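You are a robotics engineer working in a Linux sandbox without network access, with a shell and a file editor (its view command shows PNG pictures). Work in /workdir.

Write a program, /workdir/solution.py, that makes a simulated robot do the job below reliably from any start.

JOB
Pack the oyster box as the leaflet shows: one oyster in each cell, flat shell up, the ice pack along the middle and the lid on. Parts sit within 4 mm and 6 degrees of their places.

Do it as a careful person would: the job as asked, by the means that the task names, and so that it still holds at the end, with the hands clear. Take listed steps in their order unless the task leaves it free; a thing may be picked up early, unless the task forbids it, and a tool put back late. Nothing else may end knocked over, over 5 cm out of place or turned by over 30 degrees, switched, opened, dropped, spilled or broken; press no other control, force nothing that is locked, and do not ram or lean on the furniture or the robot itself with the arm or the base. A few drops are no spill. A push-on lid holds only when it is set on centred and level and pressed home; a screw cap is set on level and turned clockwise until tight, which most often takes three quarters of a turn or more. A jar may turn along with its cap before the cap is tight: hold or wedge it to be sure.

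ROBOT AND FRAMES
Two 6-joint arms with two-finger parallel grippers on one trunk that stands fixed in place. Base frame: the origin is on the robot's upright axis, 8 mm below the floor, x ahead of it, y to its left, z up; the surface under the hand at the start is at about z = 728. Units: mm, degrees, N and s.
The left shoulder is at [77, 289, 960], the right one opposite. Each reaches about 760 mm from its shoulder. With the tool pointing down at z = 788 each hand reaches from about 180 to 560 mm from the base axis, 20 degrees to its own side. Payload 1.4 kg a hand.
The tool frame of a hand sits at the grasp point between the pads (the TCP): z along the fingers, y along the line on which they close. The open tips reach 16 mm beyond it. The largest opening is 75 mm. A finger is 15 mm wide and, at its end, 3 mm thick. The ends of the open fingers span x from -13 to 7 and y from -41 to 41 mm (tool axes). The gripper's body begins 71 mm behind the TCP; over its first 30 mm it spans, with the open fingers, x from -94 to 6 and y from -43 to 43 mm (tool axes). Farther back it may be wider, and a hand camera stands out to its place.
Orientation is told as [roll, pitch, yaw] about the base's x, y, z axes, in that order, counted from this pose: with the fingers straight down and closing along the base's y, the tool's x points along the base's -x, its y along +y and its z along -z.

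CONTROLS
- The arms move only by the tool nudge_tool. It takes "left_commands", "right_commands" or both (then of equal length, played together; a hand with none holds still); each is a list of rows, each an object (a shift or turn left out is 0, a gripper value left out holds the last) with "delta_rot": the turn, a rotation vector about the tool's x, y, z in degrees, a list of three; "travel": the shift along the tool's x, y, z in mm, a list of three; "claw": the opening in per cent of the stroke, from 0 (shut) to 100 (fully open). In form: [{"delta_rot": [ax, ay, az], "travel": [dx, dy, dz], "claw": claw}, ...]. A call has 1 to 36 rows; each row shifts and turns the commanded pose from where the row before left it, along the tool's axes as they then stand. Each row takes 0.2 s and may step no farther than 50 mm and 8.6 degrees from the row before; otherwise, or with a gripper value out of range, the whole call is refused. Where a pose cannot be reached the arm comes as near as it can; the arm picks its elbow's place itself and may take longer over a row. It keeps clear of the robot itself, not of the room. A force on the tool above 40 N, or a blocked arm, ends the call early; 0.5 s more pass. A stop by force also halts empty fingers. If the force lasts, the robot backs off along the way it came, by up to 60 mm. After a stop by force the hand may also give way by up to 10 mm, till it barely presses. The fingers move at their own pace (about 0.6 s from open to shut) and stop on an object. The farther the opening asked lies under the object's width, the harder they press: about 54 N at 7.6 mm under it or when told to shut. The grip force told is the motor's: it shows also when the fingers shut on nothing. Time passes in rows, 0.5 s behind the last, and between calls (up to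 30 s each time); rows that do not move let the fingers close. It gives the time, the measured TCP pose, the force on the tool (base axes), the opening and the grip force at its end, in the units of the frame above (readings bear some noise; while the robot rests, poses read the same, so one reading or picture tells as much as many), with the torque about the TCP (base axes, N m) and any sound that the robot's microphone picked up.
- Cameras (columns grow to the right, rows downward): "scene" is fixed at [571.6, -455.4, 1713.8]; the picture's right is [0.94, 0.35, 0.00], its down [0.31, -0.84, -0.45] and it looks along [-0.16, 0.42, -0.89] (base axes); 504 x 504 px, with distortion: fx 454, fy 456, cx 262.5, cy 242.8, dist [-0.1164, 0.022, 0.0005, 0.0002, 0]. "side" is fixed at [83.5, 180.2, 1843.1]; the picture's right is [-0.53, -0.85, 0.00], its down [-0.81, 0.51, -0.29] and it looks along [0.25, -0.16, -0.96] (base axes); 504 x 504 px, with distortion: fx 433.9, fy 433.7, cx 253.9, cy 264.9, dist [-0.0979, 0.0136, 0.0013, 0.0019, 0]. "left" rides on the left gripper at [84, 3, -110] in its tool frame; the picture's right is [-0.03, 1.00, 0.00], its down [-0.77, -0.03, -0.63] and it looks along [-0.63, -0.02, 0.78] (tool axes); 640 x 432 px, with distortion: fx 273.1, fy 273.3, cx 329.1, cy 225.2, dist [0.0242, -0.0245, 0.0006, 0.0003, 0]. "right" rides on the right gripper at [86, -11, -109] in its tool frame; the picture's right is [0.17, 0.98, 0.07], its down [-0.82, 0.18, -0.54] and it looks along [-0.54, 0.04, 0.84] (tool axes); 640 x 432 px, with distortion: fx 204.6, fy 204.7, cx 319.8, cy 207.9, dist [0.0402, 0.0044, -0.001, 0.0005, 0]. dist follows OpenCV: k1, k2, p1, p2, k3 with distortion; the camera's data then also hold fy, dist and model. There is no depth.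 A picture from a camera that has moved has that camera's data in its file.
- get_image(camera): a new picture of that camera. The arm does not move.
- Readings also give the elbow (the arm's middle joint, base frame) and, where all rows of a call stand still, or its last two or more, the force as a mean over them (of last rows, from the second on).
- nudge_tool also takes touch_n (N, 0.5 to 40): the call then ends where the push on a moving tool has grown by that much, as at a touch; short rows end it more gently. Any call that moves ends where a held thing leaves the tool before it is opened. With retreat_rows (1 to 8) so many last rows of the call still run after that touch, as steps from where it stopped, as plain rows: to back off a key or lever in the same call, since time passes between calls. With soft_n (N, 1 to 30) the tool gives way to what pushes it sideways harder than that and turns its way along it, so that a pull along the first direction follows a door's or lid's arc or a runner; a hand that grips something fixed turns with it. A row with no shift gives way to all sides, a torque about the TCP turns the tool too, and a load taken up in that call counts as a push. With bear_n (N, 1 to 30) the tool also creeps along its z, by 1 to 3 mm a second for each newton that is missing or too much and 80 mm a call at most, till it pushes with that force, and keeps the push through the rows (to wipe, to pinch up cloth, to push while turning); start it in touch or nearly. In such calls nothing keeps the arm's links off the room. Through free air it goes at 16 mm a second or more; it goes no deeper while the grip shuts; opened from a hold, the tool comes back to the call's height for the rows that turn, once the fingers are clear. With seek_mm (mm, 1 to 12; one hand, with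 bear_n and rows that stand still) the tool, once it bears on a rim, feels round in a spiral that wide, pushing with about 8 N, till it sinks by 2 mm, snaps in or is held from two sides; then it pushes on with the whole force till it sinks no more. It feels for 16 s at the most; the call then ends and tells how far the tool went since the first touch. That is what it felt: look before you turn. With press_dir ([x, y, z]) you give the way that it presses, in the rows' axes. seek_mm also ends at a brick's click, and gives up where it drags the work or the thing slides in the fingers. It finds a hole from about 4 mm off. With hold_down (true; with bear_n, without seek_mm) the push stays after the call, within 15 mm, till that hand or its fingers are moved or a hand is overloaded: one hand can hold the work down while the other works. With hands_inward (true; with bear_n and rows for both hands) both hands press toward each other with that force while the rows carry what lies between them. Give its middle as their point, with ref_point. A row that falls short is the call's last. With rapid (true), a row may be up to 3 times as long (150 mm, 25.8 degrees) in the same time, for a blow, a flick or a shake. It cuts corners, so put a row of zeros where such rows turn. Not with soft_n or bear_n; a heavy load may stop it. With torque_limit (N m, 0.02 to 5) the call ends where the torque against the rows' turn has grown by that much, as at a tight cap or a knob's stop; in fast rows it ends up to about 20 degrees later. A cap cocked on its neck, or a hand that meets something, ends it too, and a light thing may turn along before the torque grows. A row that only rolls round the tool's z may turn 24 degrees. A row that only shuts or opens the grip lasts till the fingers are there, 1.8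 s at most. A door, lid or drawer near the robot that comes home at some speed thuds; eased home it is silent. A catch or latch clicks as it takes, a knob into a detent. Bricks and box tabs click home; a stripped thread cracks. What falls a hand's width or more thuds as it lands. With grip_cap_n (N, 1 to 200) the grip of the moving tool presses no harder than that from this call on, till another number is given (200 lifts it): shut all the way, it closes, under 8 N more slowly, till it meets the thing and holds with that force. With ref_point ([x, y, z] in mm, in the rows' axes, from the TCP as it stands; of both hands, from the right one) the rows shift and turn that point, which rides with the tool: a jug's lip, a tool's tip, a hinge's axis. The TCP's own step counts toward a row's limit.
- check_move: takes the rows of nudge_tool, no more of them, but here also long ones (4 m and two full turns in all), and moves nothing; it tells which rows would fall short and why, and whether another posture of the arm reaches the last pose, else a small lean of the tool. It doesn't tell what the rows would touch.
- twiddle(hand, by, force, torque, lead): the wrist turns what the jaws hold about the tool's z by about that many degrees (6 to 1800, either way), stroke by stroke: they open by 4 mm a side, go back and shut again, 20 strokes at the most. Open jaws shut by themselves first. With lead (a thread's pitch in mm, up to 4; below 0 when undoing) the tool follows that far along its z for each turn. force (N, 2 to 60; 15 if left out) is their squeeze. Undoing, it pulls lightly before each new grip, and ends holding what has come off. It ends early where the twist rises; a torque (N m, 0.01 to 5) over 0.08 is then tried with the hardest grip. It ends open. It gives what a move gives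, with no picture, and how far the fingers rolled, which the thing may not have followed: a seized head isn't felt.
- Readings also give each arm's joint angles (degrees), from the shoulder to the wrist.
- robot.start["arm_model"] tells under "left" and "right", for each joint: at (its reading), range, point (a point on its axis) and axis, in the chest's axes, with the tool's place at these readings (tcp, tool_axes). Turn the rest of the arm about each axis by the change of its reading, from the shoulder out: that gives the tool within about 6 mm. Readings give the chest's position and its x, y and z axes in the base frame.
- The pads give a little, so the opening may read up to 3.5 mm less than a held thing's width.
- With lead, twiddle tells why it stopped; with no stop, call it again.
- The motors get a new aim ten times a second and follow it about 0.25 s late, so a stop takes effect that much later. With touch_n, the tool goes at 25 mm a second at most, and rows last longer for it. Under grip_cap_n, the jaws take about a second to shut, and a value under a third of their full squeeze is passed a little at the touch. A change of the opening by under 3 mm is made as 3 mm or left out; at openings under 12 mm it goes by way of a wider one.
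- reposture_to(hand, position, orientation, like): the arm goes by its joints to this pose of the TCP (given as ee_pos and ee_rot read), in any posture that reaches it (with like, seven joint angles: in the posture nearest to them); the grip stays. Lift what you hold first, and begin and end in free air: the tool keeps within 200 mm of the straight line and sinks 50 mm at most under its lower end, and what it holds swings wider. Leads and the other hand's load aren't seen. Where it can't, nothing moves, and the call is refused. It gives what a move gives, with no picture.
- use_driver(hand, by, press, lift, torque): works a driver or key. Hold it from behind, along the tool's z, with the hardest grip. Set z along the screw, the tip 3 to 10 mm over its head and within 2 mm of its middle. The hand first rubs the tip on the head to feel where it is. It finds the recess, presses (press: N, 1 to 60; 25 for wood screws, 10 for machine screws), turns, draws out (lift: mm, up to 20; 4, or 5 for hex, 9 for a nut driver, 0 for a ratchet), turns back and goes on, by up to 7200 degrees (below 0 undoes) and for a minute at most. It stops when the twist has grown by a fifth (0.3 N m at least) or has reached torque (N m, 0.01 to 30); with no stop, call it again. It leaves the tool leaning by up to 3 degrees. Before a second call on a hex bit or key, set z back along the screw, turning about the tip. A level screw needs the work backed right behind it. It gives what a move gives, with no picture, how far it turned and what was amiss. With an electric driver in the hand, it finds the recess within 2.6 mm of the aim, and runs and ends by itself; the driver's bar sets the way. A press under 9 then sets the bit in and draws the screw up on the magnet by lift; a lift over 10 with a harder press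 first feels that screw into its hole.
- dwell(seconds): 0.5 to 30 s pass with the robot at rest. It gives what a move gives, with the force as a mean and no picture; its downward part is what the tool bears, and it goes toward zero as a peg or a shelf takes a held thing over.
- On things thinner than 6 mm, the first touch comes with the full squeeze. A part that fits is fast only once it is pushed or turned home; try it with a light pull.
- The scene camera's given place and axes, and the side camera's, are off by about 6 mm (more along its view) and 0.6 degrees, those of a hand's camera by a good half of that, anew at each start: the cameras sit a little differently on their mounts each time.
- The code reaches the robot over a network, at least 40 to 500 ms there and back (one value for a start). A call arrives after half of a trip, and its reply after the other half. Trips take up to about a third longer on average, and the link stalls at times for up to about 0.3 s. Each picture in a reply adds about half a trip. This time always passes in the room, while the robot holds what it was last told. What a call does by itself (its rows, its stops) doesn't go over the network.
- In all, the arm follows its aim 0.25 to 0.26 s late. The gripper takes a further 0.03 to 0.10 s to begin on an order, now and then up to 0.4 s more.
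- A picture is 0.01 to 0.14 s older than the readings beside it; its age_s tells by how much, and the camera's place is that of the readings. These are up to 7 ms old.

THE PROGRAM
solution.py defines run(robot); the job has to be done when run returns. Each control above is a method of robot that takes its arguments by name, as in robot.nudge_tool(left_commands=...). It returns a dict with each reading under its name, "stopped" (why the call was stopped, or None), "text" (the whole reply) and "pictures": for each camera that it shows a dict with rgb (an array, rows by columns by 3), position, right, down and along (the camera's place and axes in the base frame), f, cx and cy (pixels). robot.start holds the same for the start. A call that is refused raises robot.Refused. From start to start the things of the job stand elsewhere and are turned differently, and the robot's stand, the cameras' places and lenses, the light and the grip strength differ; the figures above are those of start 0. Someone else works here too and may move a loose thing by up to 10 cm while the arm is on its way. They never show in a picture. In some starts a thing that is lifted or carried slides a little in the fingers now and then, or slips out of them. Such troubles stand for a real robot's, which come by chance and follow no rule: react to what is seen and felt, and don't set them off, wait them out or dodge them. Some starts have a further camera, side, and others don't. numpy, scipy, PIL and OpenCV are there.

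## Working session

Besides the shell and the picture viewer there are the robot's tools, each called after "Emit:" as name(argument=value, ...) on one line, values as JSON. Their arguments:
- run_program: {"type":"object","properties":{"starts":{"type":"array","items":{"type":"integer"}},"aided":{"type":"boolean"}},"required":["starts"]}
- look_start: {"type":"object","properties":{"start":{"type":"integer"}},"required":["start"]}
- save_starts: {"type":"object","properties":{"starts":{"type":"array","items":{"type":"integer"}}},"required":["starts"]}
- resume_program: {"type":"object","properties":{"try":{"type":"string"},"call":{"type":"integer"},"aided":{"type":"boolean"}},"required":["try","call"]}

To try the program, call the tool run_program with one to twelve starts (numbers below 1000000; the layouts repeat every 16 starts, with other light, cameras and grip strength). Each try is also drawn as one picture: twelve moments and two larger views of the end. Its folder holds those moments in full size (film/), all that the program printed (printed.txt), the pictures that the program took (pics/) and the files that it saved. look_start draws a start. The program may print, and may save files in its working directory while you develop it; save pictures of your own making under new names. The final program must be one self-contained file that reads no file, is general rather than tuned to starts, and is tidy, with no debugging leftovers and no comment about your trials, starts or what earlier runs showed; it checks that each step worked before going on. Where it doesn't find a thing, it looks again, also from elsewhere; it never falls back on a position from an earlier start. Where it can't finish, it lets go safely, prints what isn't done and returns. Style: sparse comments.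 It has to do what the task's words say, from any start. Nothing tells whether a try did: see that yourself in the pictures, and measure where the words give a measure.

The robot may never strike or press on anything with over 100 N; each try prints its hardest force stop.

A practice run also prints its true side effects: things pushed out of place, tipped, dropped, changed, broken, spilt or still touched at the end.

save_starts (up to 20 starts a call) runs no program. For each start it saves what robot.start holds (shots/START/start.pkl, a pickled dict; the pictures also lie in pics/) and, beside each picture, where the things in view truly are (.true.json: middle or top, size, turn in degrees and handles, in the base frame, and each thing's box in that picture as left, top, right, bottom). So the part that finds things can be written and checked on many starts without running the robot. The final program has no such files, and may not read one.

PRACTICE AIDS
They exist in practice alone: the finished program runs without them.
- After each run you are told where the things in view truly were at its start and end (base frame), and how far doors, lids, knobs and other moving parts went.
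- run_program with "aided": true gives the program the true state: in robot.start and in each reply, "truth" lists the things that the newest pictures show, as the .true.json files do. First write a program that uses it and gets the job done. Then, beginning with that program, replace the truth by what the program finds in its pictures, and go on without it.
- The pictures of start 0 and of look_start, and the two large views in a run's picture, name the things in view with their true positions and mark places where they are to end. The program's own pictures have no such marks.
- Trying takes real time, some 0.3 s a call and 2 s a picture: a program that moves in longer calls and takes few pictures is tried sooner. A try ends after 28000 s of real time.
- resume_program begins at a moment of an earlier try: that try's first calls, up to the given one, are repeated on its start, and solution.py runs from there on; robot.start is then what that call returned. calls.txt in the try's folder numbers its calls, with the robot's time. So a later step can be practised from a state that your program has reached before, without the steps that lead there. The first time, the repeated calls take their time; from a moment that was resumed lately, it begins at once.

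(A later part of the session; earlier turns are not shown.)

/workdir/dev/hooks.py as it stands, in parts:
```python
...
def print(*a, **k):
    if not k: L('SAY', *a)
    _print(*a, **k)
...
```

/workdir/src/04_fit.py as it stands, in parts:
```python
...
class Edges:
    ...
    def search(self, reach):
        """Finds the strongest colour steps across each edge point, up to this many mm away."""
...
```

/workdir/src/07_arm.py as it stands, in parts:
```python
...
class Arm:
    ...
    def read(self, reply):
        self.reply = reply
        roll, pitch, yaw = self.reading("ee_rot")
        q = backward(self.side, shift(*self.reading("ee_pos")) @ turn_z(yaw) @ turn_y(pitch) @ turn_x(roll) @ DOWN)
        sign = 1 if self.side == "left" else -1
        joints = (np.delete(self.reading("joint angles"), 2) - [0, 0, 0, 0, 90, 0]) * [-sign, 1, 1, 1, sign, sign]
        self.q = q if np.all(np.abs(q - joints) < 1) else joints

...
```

Emit:
run_program(starts=[106,1072,1009,1007,1041,1004,1013,1043,1019,1014], aided=true)

```text
start 106: the program ran to its end; ended at 3255 s after 855 calls; force stops 0; side effects: none; picture: runs/051_start106/film.png
truly, at the start (base frame, mm): oyster box middle [491.0, 54.0, 754.0], turned -15.0 degrees; long divider middle [625.0, 291.0, 748.0], turned -102.0 degrees; short divider middle [658.0, 284.0, 748.0], turned 78.0 degrees; short divider middle [691.0, 277.0, 748.0], turned 78.0 degrees; cupped oyster middle [416.0, -187.0, 744.0], turned 61.0 degrees; cupped oyster middle [407.0, -262.0, 744.0], turned 115.0 degrees; cupped oyster middle [355.0, -337.0, 744.0], turned 20.0 degrees; cupped oyster middle [307.0, -143.0, 744.0], turned -141.0 degrees; cupped oyster middle [309.0, -219.0, 744.0], turned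 -132.0 degrees; cupped oyster middle [273.0, -315.0, 744.0], turned -88.0 degrees; ice pack middle [567.0, -232.0, 731.0], turned -120.0 degrees; box lid middle [476.0, 427.0, 736.0], turned -110.0 degrees; ice pan middle [348.0, -236.0, 731.0], turned -108.0 degrees; divider block middle [658.0, 284.0, 732.0], turned -102.0 degrees
truly, at the end (base frame, mm): oyster box middle [439.0, 75.0, 754.0], turned -20.0 degrees; long divider middle [439.0, 75.0, 746.0], turned 160.0 degrees; short divider middle [402.0, 88.0, 746.0], turned 70.0 degrees; short divider middle [475.0, 62.0, 746.0], turned -110.0 degrees; cupped oyster middle [495.0, 3.0, 739.0], turned 161.0 degrees; cupped oyster middle [424.0, 28.0, 739.0], turned 158.0 degrees; cupped oyster middle [349.0, 57.0, 739.0], turned 159.0 degrees; cupped oyster middle [454.0, 121.0, 739.0], turned 159.0 degrees; cupped oyster middle [368.0, 143.0, 739.0], turned 158.0 degrees; cupped oyster middle [529.0, 95.0, 739.0], turned 161.0 degrees; ice pack middle [567.0, -232.0, 731.0], turned -120.0 degrees; box lid middle [476.0, 427.0, 736.0], turned -110.0 degrees; ice pan middle [348.0, -236.0, 731.0], turned -108.0 degrees; yellow gift tin middle [319.0, -815.0, 749.0], turned -58.0 degrees
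Trying again: the oyster is not in the fingers.
Trying again: the oyster is not in the fingers.
Trying again: the left arm was stopped: stopped in row 5 (left hand): the held thing left the tool; the commanded pose is now the measured one.
Trying again: the oyster is not in the fingers.
Trying again: the oyster is not in the fingers.
Trying again: the left hand came down on something.
Trying again: no hand can bring the oyster to its place.
Trying again: the left hand came down on something.
Trying again: the left hand came down on something.
Trying again: no hand can bring the oyster to its place.
Trying again: the left arm was stopped: stopped in row 4 (left hand): the held thing left the tool; the commanded pose is now the measured one.
Trying again: the left arm was stopped: stopped in row 6 (left hand): the held thing left the tool; the commanded pose is now the measured one.
Trying again: the oyster is not in the fingers.
Trying again: the left arm was stopped: stopped in row 5 (left hand): the held thing left the tool; the commanded pose is now the measured one.
Trying again: the left arm was stopped: stopped in row 6 (left hand): the held thing left the tool; the commanded pose is now the measured one.
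Trying again: the left arm was stopped: stopped in row 6 (left hand): the held thing left the tool; the commanded pose is now the measured one.
Trying again: the left arm was stopped: stopped in row 6 (left hand): the held thing left the tool; the commanded pose is now the measured one.
Trying again: the left arm was stopped: stopped in row 5 (left hand): the held thing left the tool; the commanded pose is now the measured one.

start 1072: the program ran to its end; ended at 1142 s after 451 calls; force stops 0; side effects: none; picture: runs/051_start1072/film.png
truly, at the start (base frame, mm): oyster box middle [394.0, 88.0, 763.0], turned 166.0 degrees; long divider middle [554.0, 348.0, 757.0], turned -101.0 degrees; short divider middle [590.0, 341.0, 757.0], turned 79.0 degrees; short divider middle [625.0, 334.0, 757.0], turned 79.0 degrees; cupped oyster middle [371.0, -134.0, 752.0], turned 101.0 degrees; cupped oyster middle [352.0, -214.0, 752.0], turned 51.0 degrees; cupped oyster middle [311.0, -285.0, 752.0], turned 19.0 degrees; cupped oyster middle [283.0, -98.0, 752.0], turned 19.0 degrees; cupped oyster middle [249.0, -181.0, 752.0], turned 19.0 degrees; cupped oyster middle [227.0, -263.0, 752.0], turned -131.0 degrees; ice pack middle [560.0, -279.0, 737.0], turned 97.0 degrees; box lid middle [406.0, 375.0, 743.0], turned -104.0 degrees; ice pan middle [302.0, -196.0, 738.0], turned -110.0 degrees; divider block middle [590.0, 341.0, 739.0], turned -101.0 degrees
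truly, at the end (base frame, mm): oyster box middle [392.0, 101.0, 763.0], turned 166.0 degrees; long divider middle [393.0, 101.0, 754.0], turned 166.0 degrees; short divider middle [352.0, 111.0, 754.0], turned 76.0 degrees; short divider middle [433.0, 91.0, 754.0], turned -104.0 degrees; cupped oyster middle [462.0, 28.0, 747.0], turned 165.0 degrees; cupped oyster middle [378.0, 48.0, 747.0], turned 165.0 degrees; cupped oyster middle [298.0, 70.0, 747.0], turned 166.0 degrees; cupped oyster middle [406.0, 151.0, 747.0], turned 165.0 degrees; cupped oyster middle [487.0, 128.0, 747.0], turned 165.0 degrees; cupped oyster middle [325.0, 173.0, 747.0], turned 165.0 degrees; ice pack middle [392.0, 100.0, 783.0], turned 166.0 degrees; box lid middle [392.0, 101.0, 805.0], turned 166.0 degrees; ice pan middle [302.0, -196.0, 738.0], turned -110.0 degrees; divider block middle [596.0, 340.0, 739.0], turned -102.0 degrees; yellow gift tin middle [187.0, -786.0, 739.0], turned -13.0 degrees

start 1009: the program ran to its end; ended at 1686 s after 648 calls; force stops 0; side effects: none; picture: runs/051_start1009/film.png
truly, at the start (base frame, mm): oyster box middle [472.0, 80.0, 755.0], turned -178.0 degrees; long divider middle [629.0, 352.0, 748.0], turned -104.0 degrees; short divider middle [665.0, 343.0, 748.0], turned 76.0 degrees; short divider middle [702.0, 333.0, 748.0], turned 76.0 degrees; cupped oyster middle [429.0, -122.0, 743.0], turned -162.0 degrees; cupped oyster middle [411.0, -224.0, 743.0], turned -82.0 degrees; cupped oyster middle [389.0, -297.0, 743.0], turned -66.0 degrees; cupped oyster middle [330.0, -128.0, 743.0], turned -102.0 degrees; cupped oyster middle [307.0, -205.0, 743.0], turned 81.0 degrees; cupped oyster middle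 [277.0, -294.0, 743.0], turned -83.0 degrees; ice pack middle [571.0, -294.0, 728.0], turned -74.0 degrees; box lid middle [467.0, 395.0, 734.0], turned -103.0 degrees; ice pan middle [364.0, -205.0, 728.0], turned -102.0 degrees
truly, at the end (base frame, mm): oyster box middle [462.0, 82.0, 755.0], turned -180.0 degrees; long divider middle [462.0, 83.0, 745.0], turned -180.0 degrees; short divider middle [506.0, 83.0, 745.0], turned -90.0 degrees; short divider middle [419.0, 83.0, 745.0], turned 90.0 degrees; cupped oyster middle [462.0, 27.0, 738.0], turned 0.0 degrees; cupped oyster middle [551.0, 27.0, 738.0], turned 0.0 degrees; cupped oyster middle [375.0, 138.0, 738.0], turned 0.0 degrees; cupped oyster middle [551.0, 136.0, 738.0], turned -1.0 degrees; cupped oyster middle [461.0, 139.0, 738.0], turned 1.0 degrees; cupped oyster middle [378.0, 27.0, 738.0], turned 0.0 degrees; ice pack middle [463.0, 82.0, 775.0], turned 0.0 degrees; box lid middle [462.0, 83.0, 798.0], turned -180.0 degrees; ice pan middle [364.0, -206.0, 728.0], turned -102.0 degrees; yellow gift tin middle [301.0, -831.0, 729.0], turned -71.0 degrees

start 1007: the program ran to its end; ended at 1410 s after 508 calls; force stops 0; side effects: none; picture: runs/051_start1007/film.png
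truly, at the start (base frame, mm): oyster box middle [329.0, 238.0, 746.0], turned -168.0 degrees; long divider middle [387.0, 578.0, 740.0], turned -102.0 degrees; short divider middle [425.0, 559.0, 740.0], turned 83.0 degrees; short divider middle [458.0, 555.0, 740.0], turned 83.0 degrees; cupped oyster middle [371.0, 43.0, 736.0], turned -156.0 degrees; cupped oyster middle [394.0, -47.0, 736.0], turned 27.0 degrees; cupped oyster middle [413.0, -163.0, 736.0], turned -143.0 degrees; cupped oyster middle [287.0, 10.0, 736.0], turned -42.0 degrees; cupped oyster middle [291.0, -82.0, 736.0], turned 6.0 degrees; cupped oyster middle [320.0, -149.0, 736.0], turned -72.0 degrees; ice pack middle [631.0, -110.0, 722.0], turned 2.0 degrees; box lid middle [208.0, 511.0, 728.0], turned -72.0 degrees; ice pan middle [350.0, -62.0, 722.0], turned -78.0 degrees; leaflet middle [605.0, 198.0, 838.0], turned -77.0 degrees; divider block middle [425.0, 559.0, 723.0], turned -97.0 degrees
truly, at the end (base frame, mm): oyster box middle [320.0, 245.0, 746.0], turned -166.0 degrees; long divider middle [321.0, 245.0, 737.0], turned -166.0 degrees; short divider middle [282.0, 236.0, 737.0], turned -76.0 degrees; short divider middle [358.0, 254.0, 737.0], turned -76.0 degrees; cupped oyster middle [309.0, 292.0, 731.0], turned 14.0 degrees; cupped oyster middle [384.0, 310.0, 731.0], turned 15.0 degrees; cupped oyster middle [255.0, 178.0, 731.0], turned 13.0 degrees; cupped oyster middle [332.0, 197.0, 731.0], turned 14.0 degrees; ice pack middle [320.0, 243.0, 764.0], turned 13.0 degrees; box lid middle [320.0, 245.0, 785.0], turned -166.0 degrees; divider block middle [422.0, 558.0, 723.0], turned -98.0 degrees; yellow gift tin middle [546.0, -631.0, 725.0], turned -6.0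 degrees; leaflet middle [605.0, 198.0, 838.0], turned -77.0 degrees
Trying again: the left arm was stopped: stopped in row 8 (left hand): the held thing left the tool; the commanded pose is now the measured one.

start 1041: the program ran to its end; ended at 1589 s after 597 calls; force stops 0; side effects: none; picture: runs/051_start1041/film.png
truly, at the start (base frame, mm): oyster box middle [472.0, 80.0, 755.0], turned -178.0 degrees; long divider middle [629.0, 352.0, 748.0], turned -104.0 degrees; short divider middle [666.0, 343.0, 748.0], turned 76.0 degrees; short divider middle [702.0, 333.0, 748.0], turned 76.0 degrees; cupped oyster middle [429.0, -122.0, 743.0], turned -162.0 degrees; cupped oyster middle [411.0, -224.0, 743.0], turned -82.0 degrees; cupped oyster middle [389.0, -297.0, 743.0], turned -66.0 degrees; cupped oyster middle [330.0, -128.0, 743.0], turned -102.0 degrees; cupped oyster middle [307.0, -205.0, 743.0], turned 81.0 degrees; cupped oyster middle [277.0, -294.0, 743.0], turned -83.0 degrees; ice pack middle [571.0, -294.0, 728.0], turned -74.0 degrees; box lid middle [467.0, 395.0, 734.0], turned -103.0 degrees; ice pan middle [364.0, -206.0, 728.0], turned -102.0 degrees
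truly, at the end (base frame, mm): oyster box middle [453.0, 110.0, 755.0], turned 168.0 degrees; long divider middle [452.0, 111.0, 745.0], turned 168.0 degrees; short divider middle [495.0, 102.0, 745.0], turned -102.0 degrees; short divider middle [410.0, 120.0, 745.0], turned 78.0 degrees; cupped oyster middle [549.0, 144.0, 738.0], turned -15.0 degrees; cupped oyster middle [526.0, 36.0, 738.0], turned -12.0 degrees; cupped oyster middle [441.0, 55.0, 738.0], turned -12.0 degrees; cupped oyster middle [463.0, 163.0, 738.0], turned -13.0 degrees; cupped oyster middle [379.0, 183.0, 738.0], turned -12.0 degrees; cupped oyster middle [357.0, 72.0, 738.0], turned -13.0 degrees; ice pack middle [452.0, 110.0, 775.0], turned -11.0 degrees; box lid middle [453.0, 111.0, 798.0], turned 168.0 degrees; ice pan middle [364.0, -206.0, 728.0], turned -102.0 degrees; yellow gift tin middle [301.0, -831.0, 729.0], turned -71.0 degrees
Trying again: the oyster was not found.

start 1004: the program ran to its end; ended at 1407 s after 535 calls; force stops 0; side effects: none; picture: runs/051_start1004/film.png
truly, at the start (base frame, mm): oyster box middle [350.0, 246.0, 762.0], turned -88.0 degrees; long divider middle [460.0, 588.0, 756.0], turned -107.0 degrees; short divider middle [501.0, 582.0, 756.0], turned 67.0 degrees; short divider middle [533.0, 569.0, 756.0], turned 67.0 degrees; cupped oyster middle [432.0, -9.0, 752.0], turned 88.0 degrees; cupped oyster middle [470.0, -76.0, 752.0], turned 141.0 degrees; cupped oyster middle [471.0, -174.0, 752.0], turned -100.0 degrees; cupped oyster middle [341.0, -42.0, 752.0], turned -119.0 degrees; cupped oyster middle [348.0, -135.0, 752.0], turned 66.0 degrees; cupped oyster middle [356.0, -211.0, 752.0], turned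 -156.0 degrees; ice pack middle [621.0, -183.0, 738.0], turned 88.0 degrees; box lid middle [235.0, 552.0, 743.0], turned -87.0 degrees; ice pan middle [402.0, -105.0, 738.0], turned -83.0 degrees; leaflet middle [669.0, 216.0, 853.0], turned -76.0 degrees; divider block middle [501.0, 582.0, 739.0], turned -113.0 degrees
truly, at the end (base frame, mm): oyster box middle [359.0, 242.0, 762.0], turned -86.0 degrees; long divider middle [360.0, 242.0, 753.0], turned 94.0 degrees; short divider middle [357.0, 281.0, 753.0], turned 4.0 degrees; short divider middle [363.0, 203.0, 753.0], turned 4.0 degrees; cupped oyster middle [403.0, 325.0, 746.0], turned 94.0 degrees; cupped oyster middle [315.0, 160.0, 746.0], turned 93.0 degrees; cupped oyster middle [310.0, 237.0, 746.0], turned 93.0 degrees; cupped oyster middle [414.0, 167.0, 746.0], turned 94.0 degrees; cupped oyster middle [407.0, 247.0, 746.0], turned 93.0 degrees; cupped oyster middle [304.0, 318.0, 746.0], turned 93.0 degrees; ice pack middle [361.0, 243.0, 780.0], turned 94.0 degrees; box lid middle [359.0, 242.0, 801.0], turned 94.0 degrees; divider block middle [497.0, 580.0, 739.0], turned -112.0 degrees; yellow gift tin middle [491.0, -710.0, 740.0], turned 67.0 degrees; ice pan middle [402.0, -105.0, 738.0], turned -83.0 degrees

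start 1013: the program ran to its end; ended at 1383 s after 498 calls; force stops 0; side effects: none; picture: runs/051_start1013/film.png
truly, at the start (base frame, mm): oyster box middle [350.0, 322.0, 761.0], turned 99.0 degrees; long divider middle [341.0, 602.0, 755.0], turned -89.0 degrees; short divider middle [375.0, 603.0, 755.0], turned 91.0 degrees; short divider middle [409.0, 604.0, 755.0], turned 91.0 degrees; cupped oyster middle [366.0, 39.0, 750.0], turned -77.0 degrees; cupped oyster middle [397.0, -47.0, 750.0], turned 81.0 degrees; cupped oyster middle [430.0, -99.0, 750.0], turned -91.0 degrees; cupped oyster middle [277.0, 23.0, 750.0], turned -161.0 degrees; cupped oyster middle [290.0, -67.0, 750.0], turned -18.0 degrees; cupped oyster middle [327.0, -158.0, 750.0], turned -134.0 degrees; ice pack middle [663.0, -4.0, 737.0], turned -133.0 degrees; box lid middle [148.0, 596.0, 742.0], turned -71.0 degrees; ice pan middle [344.0, -51.0, 737.0], turned -74.0 degrees; divider block middle [375.0, 603.0, 738.0], turned -89.0 degrees
truly, at the end (base frame, mm): oyster box middle [344.0, 319.0, 761.0], turned 99.0 degrees; long divider middle [344.0, 319.0, 752.0], turned 99.0 degrees; short divider middle [350.0, 281.0, 752.0], turned 9.0 degrees; short divider middle [338.0, 356.0, 752.0], turned 9.0 degrees; cupped oyster middle [392.0, 325.0, 745.0], turned -82.0 degrees; cupped oyster middle [309.0, 234.0, 745.0], turned -81.0 degrees; cupped oyster middle [380.0, 403.0, 745.0], turned -81.0 degrees; cupped oyster middle [285.0, 388.0, 745.0], turned -82.0 degrees; cupped oyster middle [297.0, 312.0, 745.0], turned -82.0 degrees; cupped oyster middle [403.0, 249.0, 745.0], turned -82.0 degrees; ice pack middle [344.0, 318.0, 779.0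], turned -81.0 degrees; box lid middle [345.0, 319.0, 799.0], turned 99.0 degrees; divider block middle [375.0, 603.0, 738.0], turned -89.0 degrees; yellow gift tin middle [459.0, -599.0, 740.0], turned 8.0 degrees; leaflet middle [623.0, 453.0, 853.0], turned -73.0 degrees; blue gift box left inner wall middle [517.0, -756.0, 729.0], turned to 0.0 degrees (shut 90.0, open 0.0)
truly, parts that move: blue gift box left inner wall turns from 90 (shut) to 0 (open) degrees: 0 at the start, 0 to 0 on the way, 0 at the end
Trying again: the right arm was stopped: stopped in row 6 (right hand): the held thing left the tool; the commanded pose is now the measured one.

start 1043: the program ran to its end; ended at 1312 s after 479 calls; force stops 0; side effects: none; picture: runs/051_start1043/film.png
truly, at the start (base frame, mm): oyster box middle [343.0, 253.0, 746.0], turned -168.0 degrees; long divider middle [375.0, 563.0, 739.0], turned -84.0 degrees; short divider middle [410.0, 566.0, 739.0], turned 96.0 degrees; short divider middle [445.0, 570.0, 739.0], turned 96.0 degrees; cupped oyster middle [399.0, 33.0, 735.0], turned -57.0 degrees; cupped oyster middle [403.0, -29.0, 735.0], turned -80.0 degrees; cupped oyster middle [414.0, -124.0, 735.0], turned -100.0 degrees; cupped oyster middle [291.0, 24.0, 735.0], turned 146.0 degrees; cupped oyster middle [318.0, -83.0, 735.0], turned -72.0 degrees; cupped oyster middle [327.0, -149.0, 735.0], turned 134.0 degrees; ice pack middle [590.0, -35.0, 721.0], turned 111.0 degrees; box lid middle [215.0, 547.0, 727.0], turned -83.0 degrees; ice pan middle [360.0, -56.0, 721.0], turned -76.0 degrees; divider block middle [410.0, 566.0, 722.0], turned -84.0 degrees; leaflet middle [643.0, 342.0, 836.0], turned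 -79.0 degrees
truly, at the end (base frame, mm): oyster box middle [338.0, 245.0, 746.0], turned -168.0 degrees; long divider middle [338.0, 246.0, 736.0], turned -168.0 degrees; short divider middle [298.0, 237.0, 736.0], turned -78.0 degrees; short divider middle [377.0, 253.0, 736.0], turned -78.0 degrees; cupped oyster middle [346.0, 194.0, 730.0], turned -166.0 degrees; cupped oyster middle [407.0, 312.0, 730.0], turned -169.0 degrees; cupped oyster middle [249.0, 279.0, 730.0], turned -167.0 degrees; cupped oyster middle [328.0, 295.0, 730.0], turned -169.0 degrees; cupped oyster middle [269.0, 178.0, 730.0], turned -167.0 degrees; ice pack middle [336.0, 243.0, 765.0], turned -169.0 degrees; box lid middle [338.0, 245.0, 786.0], turned -168.0 degrees; divider block middle [410.0, 566.0, 722.0], turned -84.0 degrees; yellow gift tin middle [483.0, -639.0, 723.0], turned 37.0 degrees; leaflet middle [643.0, 342.0, 836.0], turned -79.0 degrees

start 1019: the program ran to its end; ended at 1699 s after 671 calls; force stops 0; side effects: none; picture: runs/051_start1019/film.png
truly, at the start (base frame, mm): oyster box middle [489.0, 73.0, 764.0], turned -83.0 degrees; long divider middle [700.0, 356.0, 757.0], turned -102.0 degrees; short divider middle [736.0, 349.0, 757.0], turned 78.0 degrees; short divider middle [772.0, 341.0, 757.0], turned 78.0 degrees; cupped oyster middle [511.0, -173.0, 752.0], turned -99.0 degrees; cupped oyster middle [498.0, -276.0, 752.0], turned 0.0 degrees; cupped oyster middle [469.0, -352.0, 752.0], turned -146.0 degrees; cupped oyster middle [408.0, -156.0, 752.0], turned -70.0 degrees; cupped oyster middle [398.0, -246.0, 752.0], turned 7.0 degrees; cupped oyster middle [364.0, -328.0, 752.0], turned 85.0 degrees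; ice pack middle [646.0, -218.0, 738.0], turned -108.0 degrees; box lid middle [555.0, 378.0, 744.0], turned -106.0 degrees; ice pan middle [436.0, -261.0, 738.0], turned -105.0 degrees
truly, at the end (base frame, mm): oyster box middle [452.0, 70.0, 764.0], turned -98.0 degrees; long divider middle [452.0, 70.0, 754.0], turned 82.0 degrees; short divider middle [458.0, 112.0, 754.0], turned -8.0 degrees; short divider middle [447.0, 28.0, 754.0], turned -8.0 degrees; cupped oyster middle [503.0, 62.0, 747.0], turned -97.0 degrees; cupped oyster middle [492.0, -20.0, 747.0], turned -97.0 degrees; cupped oyster middle [399.0, 77.0, 747.0], turned -98.0 degrees; cupped oyster middle [515.0, 146.0, 747.0], turned -99.0 degrees; cupped oyster middle [386.0, -5.0, 747.0], turned -97.0 degrees; cupped oyster middle [413.0, 160.0, 747.0], turned -98.0 degrees; ice pack middle [452.0, 70.0, 783.0], turned -98.0 degrees; box lid middle [451.0, 71.0, 806.0], turned 82.0 degrees; ice pan middle [436.0, -261.0, 738.0], turned -105.0 degrees; yellow gift tin middle [337.0, -804.0, 740.0], turned -39.0 degrees

start 1014: the program ran to its end; ended at 1299 s after 488 calls; force stops 0; side effects: none; picture: runs/051_start1014/film.png
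truly, at the start (base frame, mm): oyster box middle [437.0, 142.0, 743.0], turned -173.0 degrees; long divider middle [542.0, 415.0, 737.0], turned -102.0 degrees; short divider middle [574.0, 408.0, 737.0], turned 78.0 degrees; short divider middle [607.0, 401.0, 737.0], turned 78.0 degrees; cupped oyster middle [367.0, -126.0, 734.0], turned -87.0 degrees; cupped oyster middle [367.0, -215.0, 734.0], turned -159.0 degrees; cupped oyster middle [343.0, -305.0, 734.0], turned 168.0 degrees; cupped oyster middle [270.0, -130.0, 734.0], turned -90.0 degrees; cupped oyster middle [251.0, -217.0, 734.0], turned -17.0 degrees; cupped oyster middle [228.0, -319.0, 734.0], turned -120.0 degrees; ice pack middle [597.0, -197.0, 720.0], turned 81.0 degrees; box lid middle [378.0, 481.0, 725.0], turned -102.0 degrees; ice pan middle [309.0, -223.0, 721.0], turned -97.0 degrees
truly, at the end (base frame, mm): oyster box middle [431.0, 154.0, 743.0], turned -173.0 degrees; long divider middle [431.0, 154.0, 735.0], turned -173.0 degrees; short divider middle [469.0, 159.0, 735.0], turned -83.0 degrees; short divider middle [394.0, 150.0, 735.0], turned 97.0 degrees; cupped oyster middle [500.0, 209.0, 728.0], turned 9.0 degrees; cupped oyster middle [437.0, 104.0, 728.0], turned 6.0 degrees; cupped oyster middle [361.0, 95.0, 728.0], turned 7.0 degrees; cupped oyster middle [425.0, 202.0, 728.0], turned 7.0 degrees; cupped oyster middle [514.0, 116.0, 728.0], turned 7.0 degrees; cupped oyster middle [349.0, 194.0, 728.0], turned 8.0 degrees; ice pack middle [432.0, 154.0, 761.0], turned 6.0 degrees; box lid middle [431.0, 155.0, 782.0], turned -173.0 degrees; ice pan middle [309.0, -223.0, 721.0], turned -97.0 degrees; divider block middle [576.0, 407.0, 721.0], turned -102.0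 degrees; yellow gift tin middle [273.0, -812.0, 723.0], turned 43.0 degrees
```

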